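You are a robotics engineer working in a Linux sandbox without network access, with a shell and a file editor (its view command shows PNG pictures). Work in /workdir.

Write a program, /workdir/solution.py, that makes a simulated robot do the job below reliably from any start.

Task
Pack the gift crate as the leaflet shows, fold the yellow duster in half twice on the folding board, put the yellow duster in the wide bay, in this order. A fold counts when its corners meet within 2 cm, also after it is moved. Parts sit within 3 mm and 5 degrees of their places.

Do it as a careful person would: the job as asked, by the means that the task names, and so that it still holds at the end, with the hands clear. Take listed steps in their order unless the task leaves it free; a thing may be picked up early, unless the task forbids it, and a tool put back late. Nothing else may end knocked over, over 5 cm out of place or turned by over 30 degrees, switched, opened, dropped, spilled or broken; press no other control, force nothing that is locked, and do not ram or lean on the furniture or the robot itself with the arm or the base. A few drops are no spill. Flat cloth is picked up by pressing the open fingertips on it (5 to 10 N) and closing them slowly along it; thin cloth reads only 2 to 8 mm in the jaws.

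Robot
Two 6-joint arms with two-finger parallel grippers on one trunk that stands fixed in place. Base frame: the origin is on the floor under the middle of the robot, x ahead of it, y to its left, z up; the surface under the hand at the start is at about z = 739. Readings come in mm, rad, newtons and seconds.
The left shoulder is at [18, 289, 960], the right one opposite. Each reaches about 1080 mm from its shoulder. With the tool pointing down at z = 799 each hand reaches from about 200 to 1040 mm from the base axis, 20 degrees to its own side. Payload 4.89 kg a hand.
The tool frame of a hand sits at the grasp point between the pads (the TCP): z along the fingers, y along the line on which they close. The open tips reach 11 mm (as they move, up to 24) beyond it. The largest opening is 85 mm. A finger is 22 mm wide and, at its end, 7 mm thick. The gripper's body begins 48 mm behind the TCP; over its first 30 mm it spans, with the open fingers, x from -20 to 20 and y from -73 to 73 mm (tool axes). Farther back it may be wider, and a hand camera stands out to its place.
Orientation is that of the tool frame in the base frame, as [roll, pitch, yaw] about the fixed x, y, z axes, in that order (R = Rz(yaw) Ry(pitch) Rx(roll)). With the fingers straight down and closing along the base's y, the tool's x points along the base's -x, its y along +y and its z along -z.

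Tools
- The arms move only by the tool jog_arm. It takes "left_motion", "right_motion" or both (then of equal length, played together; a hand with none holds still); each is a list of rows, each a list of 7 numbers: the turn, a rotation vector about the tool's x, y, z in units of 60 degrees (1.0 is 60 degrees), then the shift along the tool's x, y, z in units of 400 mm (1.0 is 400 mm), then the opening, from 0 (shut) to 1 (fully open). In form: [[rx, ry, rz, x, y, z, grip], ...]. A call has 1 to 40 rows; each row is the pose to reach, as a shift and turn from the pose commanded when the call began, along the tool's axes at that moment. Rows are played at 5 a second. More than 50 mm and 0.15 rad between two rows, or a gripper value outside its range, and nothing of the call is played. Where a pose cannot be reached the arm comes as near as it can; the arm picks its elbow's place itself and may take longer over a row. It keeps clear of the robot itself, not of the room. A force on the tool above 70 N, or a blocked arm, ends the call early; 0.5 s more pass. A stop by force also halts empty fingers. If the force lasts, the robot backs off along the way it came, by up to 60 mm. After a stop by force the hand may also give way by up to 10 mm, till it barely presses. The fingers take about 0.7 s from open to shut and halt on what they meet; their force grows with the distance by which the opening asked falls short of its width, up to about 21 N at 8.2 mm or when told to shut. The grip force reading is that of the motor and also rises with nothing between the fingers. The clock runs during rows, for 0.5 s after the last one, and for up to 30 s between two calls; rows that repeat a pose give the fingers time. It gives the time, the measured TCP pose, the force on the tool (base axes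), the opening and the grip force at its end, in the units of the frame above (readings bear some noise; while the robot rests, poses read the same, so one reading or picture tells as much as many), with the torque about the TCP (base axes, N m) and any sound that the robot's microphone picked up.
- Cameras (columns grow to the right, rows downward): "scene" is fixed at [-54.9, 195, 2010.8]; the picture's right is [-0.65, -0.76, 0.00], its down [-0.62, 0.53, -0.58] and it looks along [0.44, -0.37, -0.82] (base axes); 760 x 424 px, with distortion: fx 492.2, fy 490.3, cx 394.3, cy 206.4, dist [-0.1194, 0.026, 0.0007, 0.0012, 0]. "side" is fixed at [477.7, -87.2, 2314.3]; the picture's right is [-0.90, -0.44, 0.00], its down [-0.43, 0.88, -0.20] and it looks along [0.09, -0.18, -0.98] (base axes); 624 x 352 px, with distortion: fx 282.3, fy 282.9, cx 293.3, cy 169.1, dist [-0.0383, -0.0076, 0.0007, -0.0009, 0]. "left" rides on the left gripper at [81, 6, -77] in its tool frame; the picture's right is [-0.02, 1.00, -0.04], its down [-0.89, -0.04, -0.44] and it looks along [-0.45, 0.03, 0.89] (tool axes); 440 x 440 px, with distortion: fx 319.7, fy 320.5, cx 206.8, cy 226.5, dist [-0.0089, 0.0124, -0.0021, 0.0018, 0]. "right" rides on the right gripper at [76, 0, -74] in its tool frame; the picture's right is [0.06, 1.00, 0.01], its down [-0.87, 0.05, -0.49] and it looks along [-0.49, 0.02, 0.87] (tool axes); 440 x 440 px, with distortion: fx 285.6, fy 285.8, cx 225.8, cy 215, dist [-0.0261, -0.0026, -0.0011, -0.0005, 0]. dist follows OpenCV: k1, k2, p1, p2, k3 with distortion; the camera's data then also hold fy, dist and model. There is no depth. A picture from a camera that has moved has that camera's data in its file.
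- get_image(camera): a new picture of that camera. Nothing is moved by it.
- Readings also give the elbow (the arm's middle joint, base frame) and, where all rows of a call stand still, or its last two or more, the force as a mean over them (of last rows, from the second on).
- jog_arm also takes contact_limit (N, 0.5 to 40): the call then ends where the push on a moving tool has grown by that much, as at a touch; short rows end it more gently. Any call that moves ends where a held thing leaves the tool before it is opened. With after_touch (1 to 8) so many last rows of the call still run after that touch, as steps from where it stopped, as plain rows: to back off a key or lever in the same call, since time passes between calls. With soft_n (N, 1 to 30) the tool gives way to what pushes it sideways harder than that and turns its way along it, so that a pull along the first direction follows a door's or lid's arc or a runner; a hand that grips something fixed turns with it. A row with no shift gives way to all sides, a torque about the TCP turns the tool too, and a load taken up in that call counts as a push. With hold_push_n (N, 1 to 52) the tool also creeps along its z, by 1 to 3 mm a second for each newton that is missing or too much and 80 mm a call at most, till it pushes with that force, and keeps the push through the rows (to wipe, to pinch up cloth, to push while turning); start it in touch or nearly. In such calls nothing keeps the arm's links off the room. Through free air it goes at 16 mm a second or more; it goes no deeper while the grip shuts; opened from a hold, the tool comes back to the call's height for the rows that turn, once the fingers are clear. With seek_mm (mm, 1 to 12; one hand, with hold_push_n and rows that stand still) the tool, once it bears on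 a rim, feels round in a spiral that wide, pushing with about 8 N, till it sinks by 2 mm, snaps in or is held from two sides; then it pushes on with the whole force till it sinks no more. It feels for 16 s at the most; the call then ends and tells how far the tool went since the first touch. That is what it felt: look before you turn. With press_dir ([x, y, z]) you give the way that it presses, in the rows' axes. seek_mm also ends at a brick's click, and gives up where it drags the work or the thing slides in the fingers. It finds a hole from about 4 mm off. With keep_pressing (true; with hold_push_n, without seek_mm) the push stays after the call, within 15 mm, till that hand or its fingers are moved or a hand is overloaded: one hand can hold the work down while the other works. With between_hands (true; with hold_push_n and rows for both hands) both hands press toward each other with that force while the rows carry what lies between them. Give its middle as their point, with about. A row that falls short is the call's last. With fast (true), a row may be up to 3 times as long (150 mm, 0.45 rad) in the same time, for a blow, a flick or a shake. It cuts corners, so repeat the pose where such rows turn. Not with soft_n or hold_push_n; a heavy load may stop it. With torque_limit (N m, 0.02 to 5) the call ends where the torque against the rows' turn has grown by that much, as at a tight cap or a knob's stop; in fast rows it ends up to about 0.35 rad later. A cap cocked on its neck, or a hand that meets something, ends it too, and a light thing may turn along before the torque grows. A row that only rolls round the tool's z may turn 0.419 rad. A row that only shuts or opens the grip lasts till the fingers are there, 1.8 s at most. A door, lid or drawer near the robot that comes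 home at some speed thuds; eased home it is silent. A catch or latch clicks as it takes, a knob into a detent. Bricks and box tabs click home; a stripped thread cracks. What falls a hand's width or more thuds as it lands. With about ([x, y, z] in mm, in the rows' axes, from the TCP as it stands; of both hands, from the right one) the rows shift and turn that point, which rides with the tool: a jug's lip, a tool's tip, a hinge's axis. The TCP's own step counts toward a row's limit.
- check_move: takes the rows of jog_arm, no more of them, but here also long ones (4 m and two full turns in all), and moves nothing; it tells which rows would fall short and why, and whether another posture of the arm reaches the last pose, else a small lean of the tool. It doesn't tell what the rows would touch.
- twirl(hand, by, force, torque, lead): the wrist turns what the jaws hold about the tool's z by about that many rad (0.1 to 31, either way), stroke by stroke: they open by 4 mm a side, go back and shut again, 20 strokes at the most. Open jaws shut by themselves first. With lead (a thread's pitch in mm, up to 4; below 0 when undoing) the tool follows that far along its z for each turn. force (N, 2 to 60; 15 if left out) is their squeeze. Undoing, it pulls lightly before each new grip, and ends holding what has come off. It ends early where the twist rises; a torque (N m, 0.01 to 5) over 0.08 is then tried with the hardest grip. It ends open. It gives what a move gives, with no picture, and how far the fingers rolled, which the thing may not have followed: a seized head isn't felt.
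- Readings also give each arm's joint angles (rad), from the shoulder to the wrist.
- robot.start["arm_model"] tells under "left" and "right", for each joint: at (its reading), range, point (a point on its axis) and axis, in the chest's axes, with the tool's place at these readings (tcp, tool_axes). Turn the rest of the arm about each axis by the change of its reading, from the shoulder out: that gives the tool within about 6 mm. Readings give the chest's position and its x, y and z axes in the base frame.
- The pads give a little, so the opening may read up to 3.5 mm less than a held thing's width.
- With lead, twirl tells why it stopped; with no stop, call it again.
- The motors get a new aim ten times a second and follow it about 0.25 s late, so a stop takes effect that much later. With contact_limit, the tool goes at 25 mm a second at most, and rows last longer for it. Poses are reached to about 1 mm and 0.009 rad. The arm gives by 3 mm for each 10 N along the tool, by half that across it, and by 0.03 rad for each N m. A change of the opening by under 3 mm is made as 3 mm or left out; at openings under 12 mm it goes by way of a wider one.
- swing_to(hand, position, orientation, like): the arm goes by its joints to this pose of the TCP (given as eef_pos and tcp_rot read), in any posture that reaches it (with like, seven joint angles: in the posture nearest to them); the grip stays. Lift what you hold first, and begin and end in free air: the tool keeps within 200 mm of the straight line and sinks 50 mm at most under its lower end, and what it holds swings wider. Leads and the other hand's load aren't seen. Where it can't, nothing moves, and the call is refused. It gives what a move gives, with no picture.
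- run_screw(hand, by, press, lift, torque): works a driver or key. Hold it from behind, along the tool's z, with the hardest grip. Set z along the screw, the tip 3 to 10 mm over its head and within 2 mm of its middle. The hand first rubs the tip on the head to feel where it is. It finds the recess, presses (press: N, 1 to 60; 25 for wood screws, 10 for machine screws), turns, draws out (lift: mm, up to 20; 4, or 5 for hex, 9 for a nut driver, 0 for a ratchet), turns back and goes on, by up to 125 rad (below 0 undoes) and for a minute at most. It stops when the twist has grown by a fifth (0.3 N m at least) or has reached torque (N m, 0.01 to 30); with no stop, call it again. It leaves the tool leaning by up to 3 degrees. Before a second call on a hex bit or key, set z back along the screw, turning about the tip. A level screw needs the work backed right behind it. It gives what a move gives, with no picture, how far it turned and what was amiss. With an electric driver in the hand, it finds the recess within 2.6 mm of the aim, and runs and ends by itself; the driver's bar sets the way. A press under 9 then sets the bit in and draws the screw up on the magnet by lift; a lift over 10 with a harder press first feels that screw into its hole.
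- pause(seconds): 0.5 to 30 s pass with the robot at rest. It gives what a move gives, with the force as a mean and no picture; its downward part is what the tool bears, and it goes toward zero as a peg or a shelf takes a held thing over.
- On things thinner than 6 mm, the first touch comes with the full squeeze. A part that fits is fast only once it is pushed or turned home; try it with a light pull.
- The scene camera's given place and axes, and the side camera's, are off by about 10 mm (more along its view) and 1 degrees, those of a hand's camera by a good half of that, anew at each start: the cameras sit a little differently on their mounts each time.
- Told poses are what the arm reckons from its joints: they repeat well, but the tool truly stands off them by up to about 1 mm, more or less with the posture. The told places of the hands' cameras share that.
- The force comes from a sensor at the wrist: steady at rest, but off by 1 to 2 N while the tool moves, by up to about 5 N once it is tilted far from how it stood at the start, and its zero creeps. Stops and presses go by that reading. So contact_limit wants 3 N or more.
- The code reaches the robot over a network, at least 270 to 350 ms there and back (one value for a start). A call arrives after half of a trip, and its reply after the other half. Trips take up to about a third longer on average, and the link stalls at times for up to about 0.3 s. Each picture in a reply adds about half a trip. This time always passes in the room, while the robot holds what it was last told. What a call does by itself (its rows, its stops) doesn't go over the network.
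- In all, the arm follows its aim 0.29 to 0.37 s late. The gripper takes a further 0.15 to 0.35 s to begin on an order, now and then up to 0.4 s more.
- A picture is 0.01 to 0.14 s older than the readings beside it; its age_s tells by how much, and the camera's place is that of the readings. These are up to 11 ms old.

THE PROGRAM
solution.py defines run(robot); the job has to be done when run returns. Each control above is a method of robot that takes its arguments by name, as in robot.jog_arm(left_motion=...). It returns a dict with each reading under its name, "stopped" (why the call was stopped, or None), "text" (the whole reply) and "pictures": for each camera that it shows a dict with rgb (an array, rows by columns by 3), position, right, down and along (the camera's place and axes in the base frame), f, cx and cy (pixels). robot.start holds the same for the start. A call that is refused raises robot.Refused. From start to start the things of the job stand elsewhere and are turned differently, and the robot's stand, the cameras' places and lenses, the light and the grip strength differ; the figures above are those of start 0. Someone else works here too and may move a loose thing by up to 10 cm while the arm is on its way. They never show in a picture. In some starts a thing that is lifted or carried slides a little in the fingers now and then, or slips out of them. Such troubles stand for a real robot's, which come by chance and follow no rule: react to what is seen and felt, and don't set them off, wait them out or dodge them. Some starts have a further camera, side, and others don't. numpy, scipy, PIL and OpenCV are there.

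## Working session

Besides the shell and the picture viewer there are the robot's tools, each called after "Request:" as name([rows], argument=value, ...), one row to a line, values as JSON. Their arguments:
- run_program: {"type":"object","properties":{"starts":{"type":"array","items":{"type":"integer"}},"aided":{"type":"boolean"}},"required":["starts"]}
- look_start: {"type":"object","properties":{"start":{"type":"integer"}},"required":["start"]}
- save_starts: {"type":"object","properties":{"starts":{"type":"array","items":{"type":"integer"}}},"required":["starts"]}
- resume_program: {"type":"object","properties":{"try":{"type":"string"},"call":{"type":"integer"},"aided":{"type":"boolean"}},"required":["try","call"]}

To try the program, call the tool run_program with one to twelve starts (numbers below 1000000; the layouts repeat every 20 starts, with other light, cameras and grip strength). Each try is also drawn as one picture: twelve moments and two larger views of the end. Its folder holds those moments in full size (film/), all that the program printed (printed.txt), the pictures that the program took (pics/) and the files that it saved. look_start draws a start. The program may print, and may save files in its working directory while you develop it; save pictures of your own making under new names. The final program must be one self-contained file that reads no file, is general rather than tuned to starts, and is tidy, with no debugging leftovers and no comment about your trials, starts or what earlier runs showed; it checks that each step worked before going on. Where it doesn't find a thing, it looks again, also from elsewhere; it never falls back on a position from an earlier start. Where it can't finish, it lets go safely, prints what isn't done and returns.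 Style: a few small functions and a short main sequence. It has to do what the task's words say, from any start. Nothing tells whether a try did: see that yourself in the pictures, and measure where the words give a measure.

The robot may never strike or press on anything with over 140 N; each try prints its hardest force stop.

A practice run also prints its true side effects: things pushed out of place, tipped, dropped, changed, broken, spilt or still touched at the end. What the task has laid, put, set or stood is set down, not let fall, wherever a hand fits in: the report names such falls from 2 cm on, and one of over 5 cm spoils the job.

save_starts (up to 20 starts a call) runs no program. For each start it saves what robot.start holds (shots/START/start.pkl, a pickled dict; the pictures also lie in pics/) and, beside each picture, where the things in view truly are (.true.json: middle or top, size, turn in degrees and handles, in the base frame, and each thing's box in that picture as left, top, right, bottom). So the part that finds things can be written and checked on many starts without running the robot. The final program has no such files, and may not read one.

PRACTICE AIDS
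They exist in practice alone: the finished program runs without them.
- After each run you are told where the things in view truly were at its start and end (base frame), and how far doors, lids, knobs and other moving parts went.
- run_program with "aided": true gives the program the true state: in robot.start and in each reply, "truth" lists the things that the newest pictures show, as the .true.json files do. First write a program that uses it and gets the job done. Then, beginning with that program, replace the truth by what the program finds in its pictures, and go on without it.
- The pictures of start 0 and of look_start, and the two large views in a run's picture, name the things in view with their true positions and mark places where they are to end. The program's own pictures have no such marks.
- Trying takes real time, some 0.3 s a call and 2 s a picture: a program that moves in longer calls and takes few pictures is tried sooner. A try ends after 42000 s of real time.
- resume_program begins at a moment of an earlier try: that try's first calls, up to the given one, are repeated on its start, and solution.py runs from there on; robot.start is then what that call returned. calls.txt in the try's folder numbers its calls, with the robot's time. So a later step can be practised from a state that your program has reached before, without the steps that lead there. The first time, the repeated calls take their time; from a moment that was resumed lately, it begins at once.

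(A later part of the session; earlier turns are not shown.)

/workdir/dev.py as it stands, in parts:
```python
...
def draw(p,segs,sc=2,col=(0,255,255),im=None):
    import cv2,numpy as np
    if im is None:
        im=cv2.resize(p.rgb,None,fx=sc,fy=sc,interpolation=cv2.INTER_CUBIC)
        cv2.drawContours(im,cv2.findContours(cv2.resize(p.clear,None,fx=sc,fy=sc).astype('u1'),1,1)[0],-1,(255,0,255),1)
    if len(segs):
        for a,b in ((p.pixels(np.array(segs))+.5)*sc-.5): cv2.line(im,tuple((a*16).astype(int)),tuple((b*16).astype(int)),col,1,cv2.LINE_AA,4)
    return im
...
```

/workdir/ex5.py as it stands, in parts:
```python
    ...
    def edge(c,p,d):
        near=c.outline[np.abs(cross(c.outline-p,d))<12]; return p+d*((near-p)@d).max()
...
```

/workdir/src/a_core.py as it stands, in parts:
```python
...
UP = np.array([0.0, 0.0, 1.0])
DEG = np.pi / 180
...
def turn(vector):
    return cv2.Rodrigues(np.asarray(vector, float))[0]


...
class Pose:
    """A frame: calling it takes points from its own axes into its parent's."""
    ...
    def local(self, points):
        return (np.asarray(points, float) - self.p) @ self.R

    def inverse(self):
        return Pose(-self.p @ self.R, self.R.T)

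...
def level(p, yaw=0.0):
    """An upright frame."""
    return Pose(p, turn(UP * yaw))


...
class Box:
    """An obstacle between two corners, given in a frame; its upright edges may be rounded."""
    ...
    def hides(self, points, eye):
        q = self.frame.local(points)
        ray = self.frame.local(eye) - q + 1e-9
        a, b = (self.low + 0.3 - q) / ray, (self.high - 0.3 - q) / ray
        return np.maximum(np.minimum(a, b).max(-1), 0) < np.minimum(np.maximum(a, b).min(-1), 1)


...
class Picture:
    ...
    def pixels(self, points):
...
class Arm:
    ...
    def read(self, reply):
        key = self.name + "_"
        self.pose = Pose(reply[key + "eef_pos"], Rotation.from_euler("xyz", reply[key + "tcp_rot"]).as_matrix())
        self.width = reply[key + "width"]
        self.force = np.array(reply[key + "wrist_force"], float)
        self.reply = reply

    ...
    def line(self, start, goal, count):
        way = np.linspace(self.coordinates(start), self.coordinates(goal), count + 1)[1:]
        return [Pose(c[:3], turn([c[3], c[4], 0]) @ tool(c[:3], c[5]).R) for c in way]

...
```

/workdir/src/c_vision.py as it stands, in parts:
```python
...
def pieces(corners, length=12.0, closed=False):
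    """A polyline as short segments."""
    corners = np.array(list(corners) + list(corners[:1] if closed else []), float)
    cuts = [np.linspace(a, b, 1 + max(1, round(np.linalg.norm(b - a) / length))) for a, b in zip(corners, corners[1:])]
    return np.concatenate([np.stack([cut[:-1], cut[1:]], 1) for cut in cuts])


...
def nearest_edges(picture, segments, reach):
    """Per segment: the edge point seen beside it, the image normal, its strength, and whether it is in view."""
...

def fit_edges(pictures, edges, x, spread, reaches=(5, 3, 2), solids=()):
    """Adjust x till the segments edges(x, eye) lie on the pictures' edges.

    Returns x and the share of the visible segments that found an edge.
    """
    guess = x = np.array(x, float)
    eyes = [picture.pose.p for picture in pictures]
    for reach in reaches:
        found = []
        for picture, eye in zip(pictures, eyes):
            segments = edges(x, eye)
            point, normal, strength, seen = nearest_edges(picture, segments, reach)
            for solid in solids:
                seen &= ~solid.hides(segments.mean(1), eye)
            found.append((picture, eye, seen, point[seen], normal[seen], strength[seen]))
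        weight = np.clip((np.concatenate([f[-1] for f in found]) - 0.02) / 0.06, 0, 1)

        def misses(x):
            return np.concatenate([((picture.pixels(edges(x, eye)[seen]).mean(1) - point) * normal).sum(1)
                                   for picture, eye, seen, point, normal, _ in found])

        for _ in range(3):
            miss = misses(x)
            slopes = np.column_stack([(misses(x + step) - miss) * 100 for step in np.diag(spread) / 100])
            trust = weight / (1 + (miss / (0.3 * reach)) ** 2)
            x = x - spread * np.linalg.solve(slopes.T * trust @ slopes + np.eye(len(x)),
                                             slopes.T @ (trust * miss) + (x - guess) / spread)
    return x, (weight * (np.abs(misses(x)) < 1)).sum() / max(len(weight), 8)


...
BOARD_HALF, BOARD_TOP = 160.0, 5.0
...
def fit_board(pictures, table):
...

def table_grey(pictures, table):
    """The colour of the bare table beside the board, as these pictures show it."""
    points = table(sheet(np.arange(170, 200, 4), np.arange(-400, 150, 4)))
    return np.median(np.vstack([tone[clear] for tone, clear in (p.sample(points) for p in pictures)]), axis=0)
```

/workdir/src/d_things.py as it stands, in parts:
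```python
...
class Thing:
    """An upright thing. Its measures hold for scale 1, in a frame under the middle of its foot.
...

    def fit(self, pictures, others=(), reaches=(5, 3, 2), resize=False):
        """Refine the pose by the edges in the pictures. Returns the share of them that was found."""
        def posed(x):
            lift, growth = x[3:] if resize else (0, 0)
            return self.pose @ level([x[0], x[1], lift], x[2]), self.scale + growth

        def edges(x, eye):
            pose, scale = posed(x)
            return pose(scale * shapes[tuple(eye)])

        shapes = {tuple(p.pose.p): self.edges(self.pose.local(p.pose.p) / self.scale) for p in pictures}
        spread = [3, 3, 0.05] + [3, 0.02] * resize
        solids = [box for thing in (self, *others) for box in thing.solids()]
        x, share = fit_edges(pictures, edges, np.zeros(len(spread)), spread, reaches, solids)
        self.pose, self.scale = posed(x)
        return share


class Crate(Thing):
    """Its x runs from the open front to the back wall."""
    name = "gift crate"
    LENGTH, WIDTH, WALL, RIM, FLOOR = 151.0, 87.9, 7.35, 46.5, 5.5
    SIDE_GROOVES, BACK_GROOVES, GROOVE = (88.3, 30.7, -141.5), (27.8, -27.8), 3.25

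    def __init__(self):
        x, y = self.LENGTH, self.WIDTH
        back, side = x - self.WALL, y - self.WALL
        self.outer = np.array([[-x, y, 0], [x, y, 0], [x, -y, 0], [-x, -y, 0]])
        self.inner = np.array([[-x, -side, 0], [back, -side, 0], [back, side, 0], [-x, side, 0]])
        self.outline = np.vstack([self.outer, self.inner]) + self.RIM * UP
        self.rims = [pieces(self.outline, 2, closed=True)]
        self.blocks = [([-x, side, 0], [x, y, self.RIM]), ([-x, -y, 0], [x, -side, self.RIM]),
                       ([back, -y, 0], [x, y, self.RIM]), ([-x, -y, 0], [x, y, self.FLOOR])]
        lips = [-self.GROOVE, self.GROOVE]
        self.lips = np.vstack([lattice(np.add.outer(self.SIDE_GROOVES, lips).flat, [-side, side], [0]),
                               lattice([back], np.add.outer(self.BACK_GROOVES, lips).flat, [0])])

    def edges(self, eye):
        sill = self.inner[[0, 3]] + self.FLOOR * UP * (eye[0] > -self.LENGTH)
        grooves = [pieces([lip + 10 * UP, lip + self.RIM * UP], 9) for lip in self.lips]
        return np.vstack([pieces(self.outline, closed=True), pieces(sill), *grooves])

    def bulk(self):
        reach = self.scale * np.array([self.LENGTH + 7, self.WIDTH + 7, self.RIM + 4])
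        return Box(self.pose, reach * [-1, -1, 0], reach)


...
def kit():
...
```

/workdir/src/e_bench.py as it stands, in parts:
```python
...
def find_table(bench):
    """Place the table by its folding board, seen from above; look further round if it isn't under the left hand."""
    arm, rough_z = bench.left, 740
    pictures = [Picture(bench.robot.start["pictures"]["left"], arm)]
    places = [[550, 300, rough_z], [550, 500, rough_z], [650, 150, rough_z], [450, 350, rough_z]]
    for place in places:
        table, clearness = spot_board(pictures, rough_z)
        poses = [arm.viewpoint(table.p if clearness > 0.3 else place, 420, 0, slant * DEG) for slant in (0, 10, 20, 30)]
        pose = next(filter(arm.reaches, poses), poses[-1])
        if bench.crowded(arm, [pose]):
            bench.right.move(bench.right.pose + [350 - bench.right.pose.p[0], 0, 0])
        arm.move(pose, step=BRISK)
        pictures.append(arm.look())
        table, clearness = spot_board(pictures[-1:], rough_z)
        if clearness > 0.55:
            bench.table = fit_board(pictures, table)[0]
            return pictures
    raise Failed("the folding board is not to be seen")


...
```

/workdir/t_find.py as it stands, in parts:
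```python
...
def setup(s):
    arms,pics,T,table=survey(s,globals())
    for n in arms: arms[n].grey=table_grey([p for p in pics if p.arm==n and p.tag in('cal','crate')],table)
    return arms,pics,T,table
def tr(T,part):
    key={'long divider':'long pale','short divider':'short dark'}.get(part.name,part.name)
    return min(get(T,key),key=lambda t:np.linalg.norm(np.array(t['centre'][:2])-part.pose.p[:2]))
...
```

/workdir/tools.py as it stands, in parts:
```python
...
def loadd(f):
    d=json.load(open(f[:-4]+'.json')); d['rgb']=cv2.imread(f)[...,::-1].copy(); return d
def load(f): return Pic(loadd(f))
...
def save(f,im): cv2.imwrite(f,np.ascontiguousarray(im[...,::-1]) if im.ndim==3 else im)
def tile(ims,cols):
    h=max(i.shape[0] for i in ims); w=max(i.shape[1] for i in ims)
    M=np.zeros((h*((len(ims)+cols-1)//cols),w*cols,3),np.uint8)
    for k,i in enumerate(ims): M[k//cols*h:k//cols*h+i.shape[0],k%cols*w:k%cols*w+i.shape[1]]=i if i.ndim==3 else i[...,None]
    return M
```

View /workdir/v/a.png

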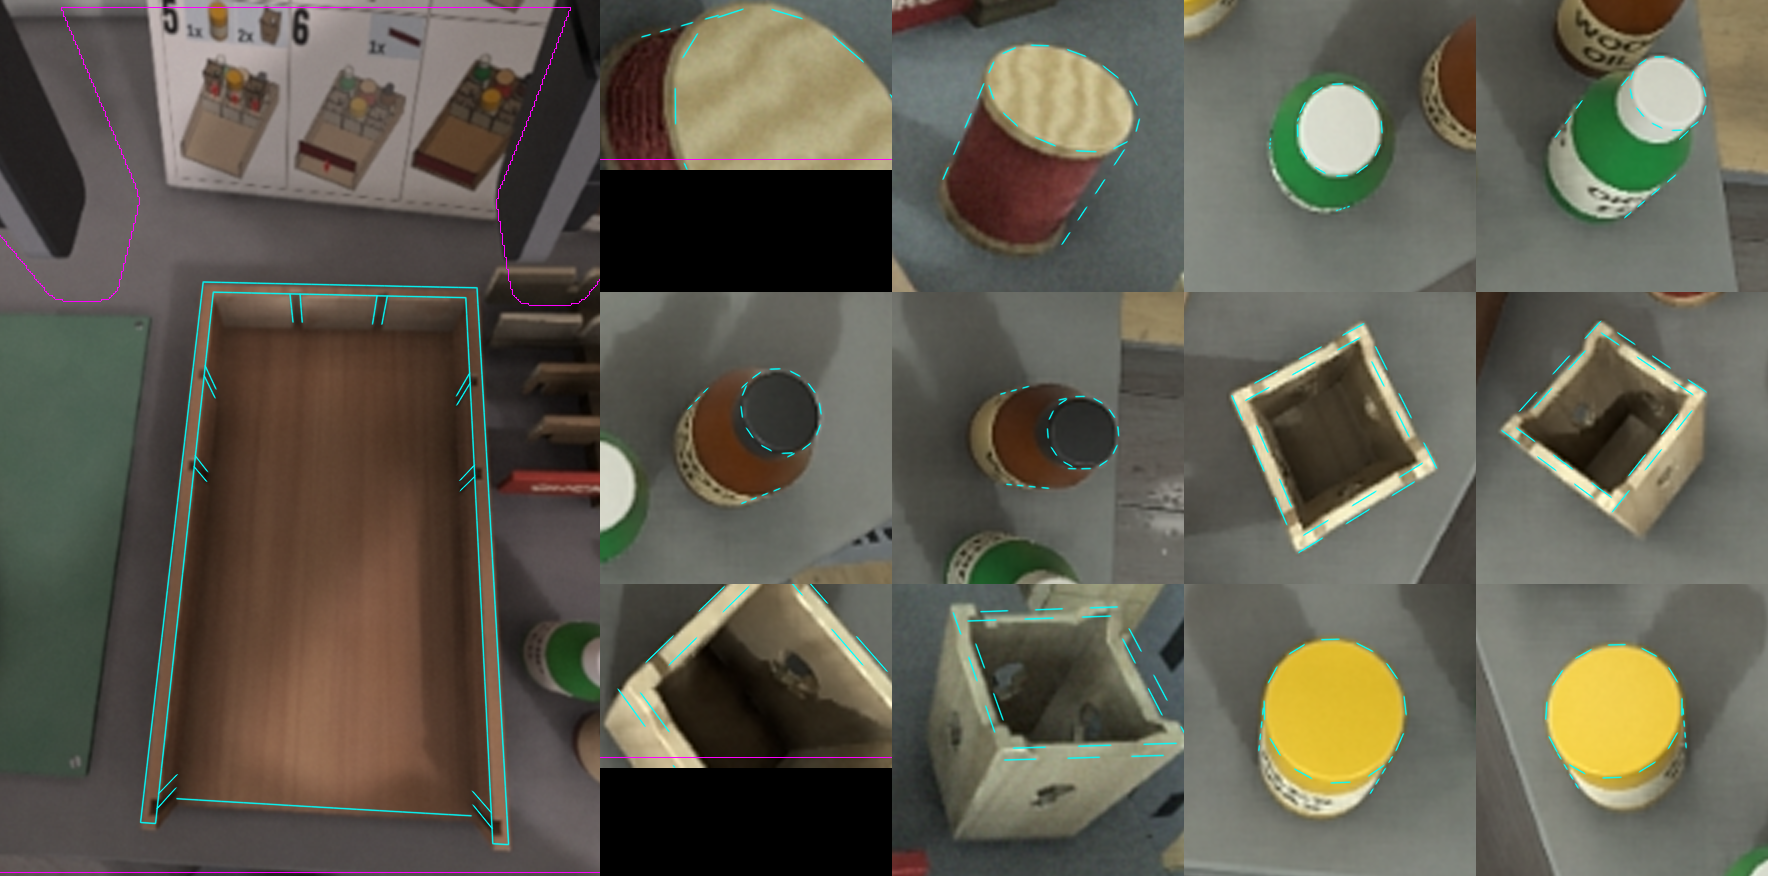

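```bash
cd /workdir && python3 - <<'E'
s=open('src/c_vision.py').read()
old=s[s.index('def fit_edges'):s.index('        for _ in range(3):\n            miss = misses(x)')]
new='''def fit_edges(pictures, edges, spread, reaches, solids=()):
    """Find the corrections x, about as large as spread, that put edges(x, picture) on the pictures' edges.

    Returns x and the share of the visible segments that found an edge.
    """
    x = np.zeros(len(spread))
    for reach in reaches:
        found = []
        for picture in pictures:
            segments = edges(x, picture)
            point, normal, strength, seen = nearest_edges(picture, segments, reach)
            for solid in solids:
                seen &= ~solid.hides(edges(0 * x, picture).mean(1), picture.pose.p)
            found.append((picture, seen, point[seen], normal[seen], strength[seen]))
        weight = np.clip((np.concatenate([f[-1] for f in found]) - 0.02) / 0.06, 0, 1)

        def misses(x):
            return np.concatenate([((picture.pixels(edges(x, picture)[seen]).mean(1) - point) * normal).sum(1)
                                   for picture, seen, point, normal, _ in found])

'''
s=s.replace(old,new).replace("(x - guess) / spread","x / spread")
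old=s[s.index('    def edges(x, eye):\n        facing'):s.index('def table_grey')]
s=s.replace(old,'''    def edges(x, picture):
        facing = outward @ table.local(picture.pose.p) > BOARD_HALF
        return (table @ level(x[:3], x[3]))(outline - BOARD_TOP * UP * facing[:, None, None])

    x, _ = fit_edges(pictures, edges, [10, 10, 10, 0.05], (8, 5, 3, 2))
    return table @ level(x[:3], x[3])


''')
open('src/c_vision.py','w').write(s)
s=open('src/e_bench.py').read().replace("fit_board(pictures, table)[0]","fit_board(pictures, table)"); open('src/e_bench.py','w').write(s)
s=open('src/d_things.py').read()
old=s[s.index('    def fit(self'):s.index('class Crate')]
s=s.replace(old,'''    def shapes(self, pictures):
        return {p: self.scale * self.edges(self.pose.local(p.pose.p) / self.scale) for p in pictures}

    def fit(self, pictures, others=(), reaches=(5, 3, 2)):
        """Refine the pose by the edges in the pictures. Returns the share of them that was found."""
        def posed(x):
            return self.pose @ level([x[0], x[1], 0], x[2])

        shapes = self.shapes(pictures)
        solids = [box for thing in (self, *others) for box in thing.solids()]
        x, share = fit_edges(pictures, lambda x, picture: posed(x)(shapes[picture]), [3, 3, 0.05], reaches, solids)
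        self.pose = posed(x)
        return share


''')
s=s.replace('''    def bulk(self):''','''    def gauge(self, pictures, arms):
        """Refine its pose and size, and with them the cameras' mounts, by its edges as seen from all round."""
        def mount(x, arm):
            error = x[5:].reshape(-1, 6)[arms.index(arm)]
            return Pose(error[:3], turn(error[3:] / 500))

        def edges(x, picture):
            camera = picture.pose
            pose = camera @ (camera @ mount(x, picture.owner)).inverse() @ self.pose @ level(x[:3], x[3])
            return pose(shapes[picture] * (1 + x[4]))

        shapes = self.shapes(pictures)
        x, _ = fit_edges(pictures, edges, [3, 3, 3, 0.05, 0.02] + [MS] * 6 * len(arms), (4, 3, 2), self.solids())
        self.pose, self.scale = self.pose @ level(x[:3], x[3]), self.scale * (1 + x[4])
        for arm in arms:
            arm.mount_error = arm.mount_error @ mount(x, arm)

    def bulk(self):''')
open('src/d_things.py','w').write(s)
E
cat > t_x.py <<'E'
from t_find import *
import t_find
def found(s):
    D=[Crate()]+kit()
    for d,(p,R,sc) in zip(D,pickle.load(open(f'cal/found{s}.pkl','rb'))): d.pose=Pose(p,R); d.scale=sc
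    return D
for s in map(int,sys.argv[1:]):
  for ms in (1e-3,.15,1):
    t_find.MS=ms
    arms,pics,T,table=setup(s); cp=[p for p in pics if p.tag in('cal','crate','rack','goods')]; D=found(s); c=D[0]; t0=time.time()
    if s==6: c.pose=c.pose@Pose([-3,0,0]); c.scale+=.005
    c.gauge(cp,list(arms.values())); t1=time.time()-t0
    E=[]
    for p in cp[:14]:
        P0=c.pose; sh=c.fit([p],reaches=(3,2)); E.append([*P0.local(c.pose.p)[:2],sh]); c.pose=P0
    G=[]
    for d in D[1:]:
        d.scale=c.scale; d.pose.p[2]=c.pose.p[2]+5*c.scale*isinstance(d,Slat)
        d.fit([p for p in pics if p.tag==('rack' if isinstance(d,Slat) else 'goods')],[o for o in D if o is not d],(3,2)); G.append(d.pose.p[:2]-tr(T,d)['centre'][:2])
    t=tr(T,c); print(s,ms,'rms',np.sqrt((np.array(E)[:,:2]**2).mean(0)),'%.2f'%np.mean(E,0)[2],c.pose.p-[*t['centre'][:2],t['foot_top_z'][0]],'%.1f'%(c.scale*302-t['size'][1]),'parts',np.mean(G,0),np.std(G,0),'%.0fs'%t1)
E
(python3 t_x.py 0 4 6 > /tmp/a.txt & python3 t_x.py 7 8 13 > /tmp/b.txt; wait); cat /tmp/a.txt /tmp/b.txt
```

```text
0 0.001 rms [0.18 0.27] 0.92 [ 0.46 -0.45  0.15] -1.1 parts [-0.49 -0.08] [0.34 0.27] 1s
0 0.15 rms [0.23 0.21] 0.92 [ 0.45 -0.38  0.05] -1.0 parts [-0.47  0.  ] [0.31 0.25] 1s
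0 1 rms [0.25 0.19] 0.92 [ 0.48 -0.35  0.03] -0.9 parts [-0.48  0.03] [0.3  0.22] 1s
4 0.001 rms [0.29 0.31] 0.94 [-0.83 -0.89 -0.05] -0.8 parts [-1.19  0.14] [0.47 0.31] 1s
4 0.15 rms [0.29 0.33] 0.94 [-0.87 -0.82  0.03] -0.8 parts [-1.24  0.23] [0.46 0.3 ] 1s
4 1 rms [0.28 0.36] 0.93 [-0.85 -0.84  0.17] -0.8 parts [-1.31  0.18] [0.44 0.32] 1s
6 0.001 rms [0.81 0.8 ] 0.93 [0.84 1.15 0.74] -1.2 parts [0.04 0.94] [0.44 0.37] 1s
6 0.15 rms [1.1  0.36] 0.94 [0.73 1.03 0.4 ] -1.2 parts [-0.16  0.94] [0.27 0.38] 1s
6 1 rms [1.11 0.24] 0.94 [0.65 0.99 0.31] -1.1 parts [-0.11  0.91] [0.3  0.38] 1s
7 0.001 rms [0.96 0.97] 0.91 [-0.62  0.51 -0.3 ] -0.6 parts [-0.91  0.5 ] [0.38 0.25] 1s
7 0.15 rms [1.31 0.41] 0.92 [-0.67  0.72  0.02] -0.9 parts [-0.61  0.61] [0.4  0.28] 1s
7 1 rms [1.22 0.26] 0.94 [-0.8   0.87 -0.47] -1.0 parts [-0.49  0.66] [0.35 0.26] 1s
8 0.001 rms [0.77 0.58] 0.92 [-0.5   0.32 -0.43] -0.5 parts [-0.12 -0.2 ] [0.32 0.37] 1s
8 0.15 rms [0.85 0.48] 0.92 [-0.53  0.21 -0.39] -0.6 parts [-0.25 -0.19] [0.36 0.38] 1s
8 1 rms [0.87 0.49] 0.92 [-0.53  0.04 -0.78] -0.5 parts [-0.34 -0.29] [0.38 0.38] 1s
13 0.001 rms [0.34 0.28] 0.96 [-0.17  0.14  0.7 ] -0.5 parts [-0.57 -0.36] [0.41 0.26] 1s
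13 0.15 rms [0.36 0.23] 0.96 [-0.26  0.22  0.64] -0.5 parts [-0.67 -0.29] [0.4  0.25] 1s
13 1 rms [0.31 0.19] 0.95 [-0.22  0.25  0.67] -0.5 parts [-0.73 -0.3 ] [0.39 0.26] 1s
```

```bash
cd /workdir && python3 - <<'E'
s=open('src/d_things.py').read()
s=s.replace(s[s.index('    def gauge('):s.index('    def bulk(')],'')
old=s[s.index('    def shapes(self'):s.index('class Crate')]
s=s.replace(old,'''    def fit(self, pictures, others=(), reaches=(5, 3, 2), resize=False):
        """Refine the pose by the edges in the pictures. Returns the share of them that was found."""
        def edges(x, picture):
            return (self.pose @ level(x[:3], x[3]))((self.scale + x[4]) * shapes[picture])

        shapes = {picture: self.edges(self.pose.local(picture.pose.p) / self.scale) for picture in pictures}
        solids = [box for thing in (self, *others) for box in thing.solids()]
        spread = [3, 3, 3, 0.05, 0.02] if resize else [3, 3, 1e-4, 0.05, 1e-6]
        x, share = fit_edges(pictures, edges, spread, reaches, solids)
        self.pose, self.scale = self.pose @ level(x[:3], x[3]), self.scale + x[4]
        return share


''')
open('src/d_things.py','w').write(s)
s=open('src/c_vision.py').read().replace("edges(0 * x, picture).mean(1)","edges(0 * x, picture).mean(1)"); 
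E
cat >> t_find.py <<'E'
def found(s):
    D=[Crate()]+kit()
    for d,(p,R,sc) in zip(D,pickle.load(open(f'cal/found{s}.pkl','rb'))): d.pose=Pose(p,R); d.scale=sc
    return D
E
cat > t_x.py <<'E'
from t_find import *
ims=[]
for s in (0,6,7,8):
    arms,pics,T,table=setup(s); cp=[p for p in pics if p.tag in('cal','crate')]; c=found(s)[0]
    if s==6: c.pose=c.pose@Pose([-3,0,0]); c.scale+=.005
    c.fit(cp,resize=True); c.fit(cp,resize=True,reaches=(2,)); E=[]
    for p in cp:
        P0=c.pose; sh=c.fit([p],reaches=(3,2)); E.append(P0.local(c.pose.p)[0]); c.pose=P0
    print(s,round(c.scale,3),np.round(E,1))
    if s:
        p=cp[np.abs(E).argmax()]; seg=c.pose(c.scale*c.edges(c.pose.local(p.pose.p))); ok=~np.any([b.hides(seg.mean(1),p.pose.p) for b in c.solids()],0); seg=seg[ok]
        im=draw(p,[],3); pt,n,st,seen=nearest_edges(p,seg,2)
        for a,b,w,k in zip(p.pixels(seg).mean(1),pt,st,seen):
            if k: cv2.line(im,tuple(((a+.5)*3).astype(int)),tuple(((a+4*(b-a)+.5)*3).astype(int)),(0,255,255) if w>.05 else (255,0,0))
        u,v=(p.pixels(c.pose([0,0,30]))*3).astype(int); ims.append(cv2.resize(np.pad(im,((500,500),(500,500),(0,0)))[v:v+1000,u:u+1000],(640,640),interpolation=cv2.INTER_AREA))
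save('v/a.png',tile(ims,3))
E
python3 t_x.py
```

```text
0 0.996 [-0.1  0.2 -0.2 -0.  -0.1 -0.1  0.1 -0.1  0.2  0.1 -0.1  0.3  0.4  0. ]
6 1.091 [ 1.6  1.1  0.4  0.7  0.7  0.6 -0.1 -0.9 -0.5 -0.  -1.2 -0.4 -1.5  0.2]
7 1.028 [-2.8 -1.1 -1.6  0.   0.5 -0.8 -0.8  0.4  0.3 -0.1  0.   0.6  0.9 -0.2]
8 1.101 [ 0.  -0.2 -0.1  1.2  1.1  0.7  0.2  0.7  1.7  0.  -0.9 -0.2 -0.6  0.2]
```

View /workdir/v/a.png

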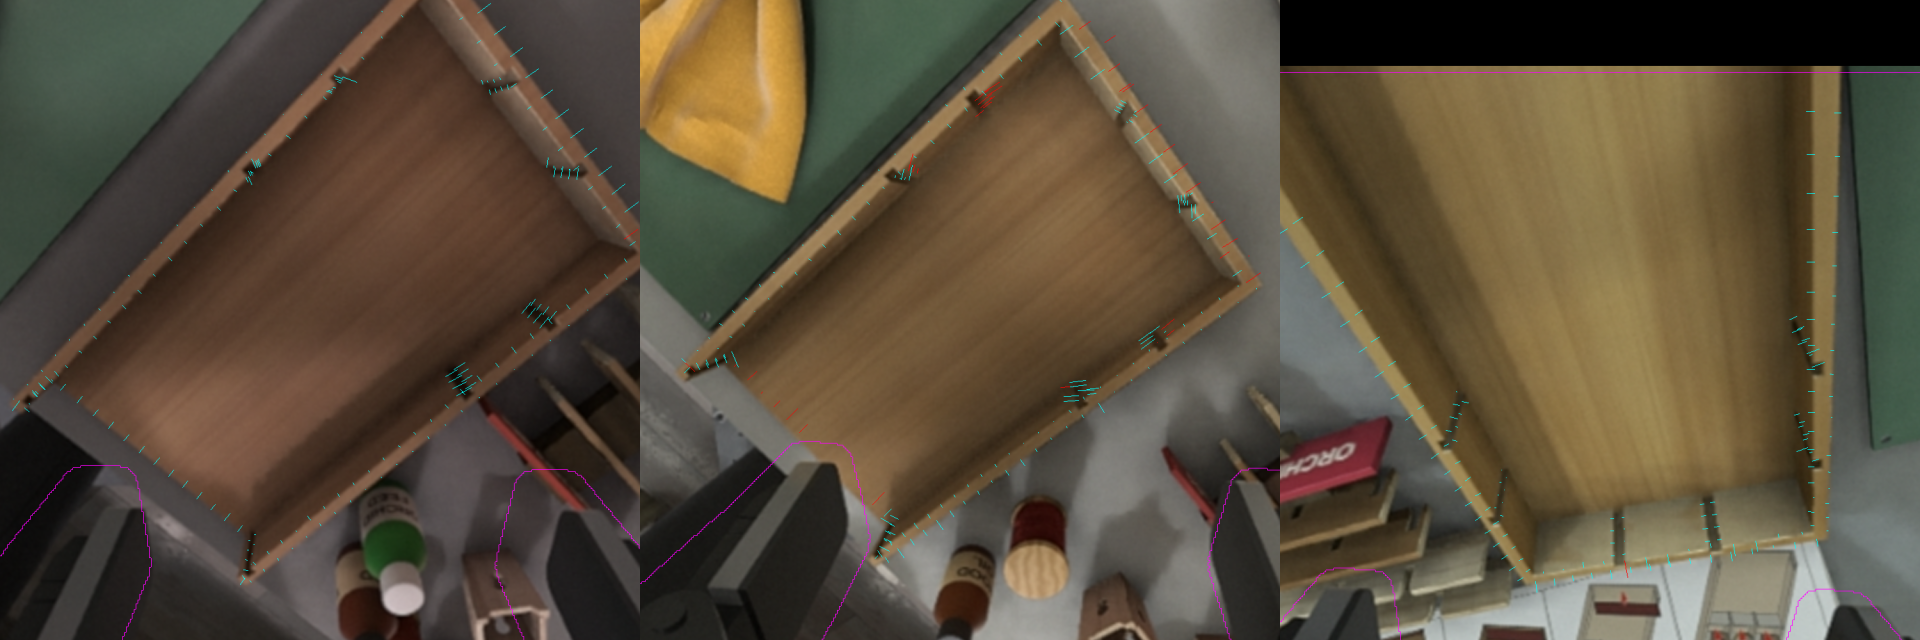

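```bash
cd /workdir && cat > t_x.py <<'E'
from t_find import *
for s in map(int,sys.argv[1:]):
    arms,pics,T,table=setup(s); cp=[p for p in pics if p.tag in('cal','crate')]; c=found(s)[0]
    if s==6: c.pose=c.pose@Pose([-3,0,0]); c.scale+=.005
    c.fit(cp,resize=True); c.fit(cp,resize=True,reaches=(2,)); print(s,c.scale*302,get(T,'crate')[0]['size'])
    for p in cp[:14]:
        sh=c.scale*c.edges(c.pose.local(p.pose.p))
        x,q=fit_edges([p],lambda x,p:(c.pose@Pose(x[:3],turn(x[3:]*DEG)))(sh),[5,5,5,1,1,1],(5,4,3,2,2),c.solids())
        print('  ',p.arm[0],x,'%.2f'%q,c.pose.local(p.pose.p).round(),loadd(p.file).get('age_s'))
E
python3 t_x.py 7 6; cat runs/007_start7/pics/$(ls runs/007_start7/pics | grep left.json | sed -n 3p)
```

```text
7 310.4885969892571 [181.0, 311.0, 48.0]
   l [-3.42 -0.3   0.6   0.02  0.73  0.02] 0.90 [ 90.  10. 355.] 0.083
   l [-1.48 -0.18  2.22  0.    0.59 -0.11] 0.98 [ 59. 169. 265.] 0.09
   l [-1.62 -1.09  1.54  0.26  0.4  -0.05] 0.96 [-37. 107. 402.] 0.087
   l [-0.39 -0.11  0.89  0.22  0.25  0.  ] 0.92 [-171.   40.  279.] 0.071
   l [ 0.18  1.14  1.01  0.09  0.32 -0.04] 0.91 [-95. -75. 270.] 0.078
   l [-1.02  1.75  1.63 -0.34  0.57  0.06] 0.89 [ -2. -67. 354.] 0.081
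   l [-0.82  0.28  1.25  0.06  0.16  0.02] 0.92 [-109.    1.  393.] 0.07
   r [ 0.48  0.57 -0.28  0.22  0.16 -0.05] 0.95 [ 14.  32. 359.] 0.083
   r [ 0.19  0.34 -0.28  0.27 -0.08  0.01] 0.94 [-132.   48.  270.] 0.097
   r [-0.06 -0.29 -0.19 -0.12  0.15  0.03] 0.92 [ 13. -31. 432.] 0.095
   r [ 0.07 -0.09 -0.17 -0.08  0.03  0.05] 0.97 [ -65. -204.  286.] 0.077
   r [ 0.66 -0.41 -0.   -0.17  0.13  0.09] 0.99 [  69. -157.  276.] 0.073
   r [ 0.82 -0.02 -0.5   0.06  0.31  0.05] 0.95 [ 89. -53. 359.] 0.08
   r [-0.22  0.2  -0.09 -0.11 -0.02  0.05] 0.91 [  7. -19. 414.] 0.092
6 329.4265982765203 [193.0, 331.0, 51.0]
   l [ 1.81  0.18 -0.22  0.29  0.13 -0.08] 0.95 [ 68.  74. 346.] 0.033
   l [ 1.23  0.83 -0.67  0.08 -0.01 -0.15] 0.94 [ 39. 207. 257.] 0.031
   l [ 0.39  0.54 -0.22  0.2  -0.09 -0.  ] 0.94 [-31.  86. 410.] 0.05
   l [ 1.1  -0.13 -0.48  0.08 -0.   -0.05] 0.91 [-171.   61.  273.] 0.043
   l [ 0.83 -0.6  -0.99 -0.19  0.04  0.05] 0.91 [-84. -51. 262.] 0.052
   l [ 0.67 -1.55 -0.52 -0.36  0.12  0.15] 0.92 [ 27. -40. 346.] 0.037
   l [-0.24 -0.59 -0.28  0.23 -0.2  -0.02] 0.91 [-58.   2. 397.] 0.047
   r [-0.97 -0.64  0.8   0.48  0.08  0.01] 0.91 [  9.  64. 348.] 0.043
   r [-0.71 -0.26  0.52  0.11  0.1   0.05] 0.97 [-130.   82.  261.] 0.046
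   r [ 0.03  0.18  0.62  0.13  0.11 -0.04] 0.98 [ 12.   6. 420.] 0.044
   r [-1.3  -0.67  1.58 -0.21  0.05  0.08] 0.97 [ -65. -158.  278.] 0.02
   r [-0.75  0.04  1.29 -0.21  0.12  0.09] 0.98 [  62. -111.  267.] 0.029
   r [-1.59  0.99  0.41 -0.09  0.18  0.02] 0.95 [ 80. -10. 348.] 0.024
   r [ 0.13  0.26  0.85  0.2  -0.05 -0.01] 0.94 [  3.  16. 401.] 0.038
{"position": [641.3, 180.5, 1156.8], "right": [0.1753, 0.9828, -0.0581], "down": [0.9351, -0.1477, 0.322], "along": [0.3079, -0.1108, -0.9449], "f": 276.2, "cx": 221.1, "cy": 229.8, "fy": 276.9, "dist": [-0.0232, -0.02, -0.0002, -0.0008, 0], "model": "radial", "age_s": 0.088}
```

```bash
cd /workdir
cat > t_x.py <<'E'
from t_find import *
R={}
for s in (0,1,3,4,5,9,11,13):
    arms,pics,T,table=setup(s); D=found(s); P=[p for p in pics if p.arm=='right']; sc=D[0].scale+.002
    for d in D[5:11]:
        sol=[b for o in D if o is not d for b in o.solids()]
        if isinstance(d,Pot):
            def edges(x,p):
                e=d.pose.local(p.pose.p); out=[]
                for k in range(4):
                    F=level([0,0,0],k*np.pi/2)
                    out+=[F(pieces([[h,-12,59.5+x[5]],[h,12,59.5+x[5]]],8)) for h in (21.3+x[3],18.6+x[4])]
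                    out+=[F(np.array([[[22.3+x[6]-(4.5+x[7])*(1-z/62)]*2+[z] for z in (a,a+10)] for a in range(5,50,10)]))]
                return (d.pose@level([x[0],x[1],0],x[2]))(sc*np.vstack(out))
            x,q=fit_edges(P,edges,[3,3,.05,2,2,3,2,2],(4,3,2,2),sol+[Box(d.pose,[-17,-17,0],[17,17,55])]); R.setdefault('pot',[]).append([*x[3:],q])
        else:
            dr=np.array(d.drums,float)
            def edges(x,p):
                d.drums=dr+[[x[2],0,x[3]],[x[4],0,0]][:len(dr)]; d.drums[0,1]+=x[3]
                return (d.pose@level([x[0],x[1],0]))(sc*d.edges(d.pose.local(p.pose.p)/sc))
            x,q=fit_edges(P,edges,[3,3,2,3,2],(4,3,2,2),sol); R.setdefault(d.name,[]).append([*x[2:],q])
for n in R: print(n,np.mean(R[n],0),np.std(R[n],0))
E
python3 t_x.py
```

```text
twine spool [-0.26 -0.49  0.    0.76] [0.12 0.57 0.   0.06]
feed bottle [-0.43 -0.29 -0.16  0.89] [0.09 0.42 0.16 0.04]
oil bottle [-0.48 -0.12 -0.22  0.88] [0.08 0.37 0.12 0.05]
pot [ 0.48 -0.52 -2.5  -0.37  0.29  0.88] [0.58 0.31 0.86 0.18 0.22 0.04]
wax jar [-0.36 -0.38  0.    0.93] [0.09 0.37 0.   0.04]
```

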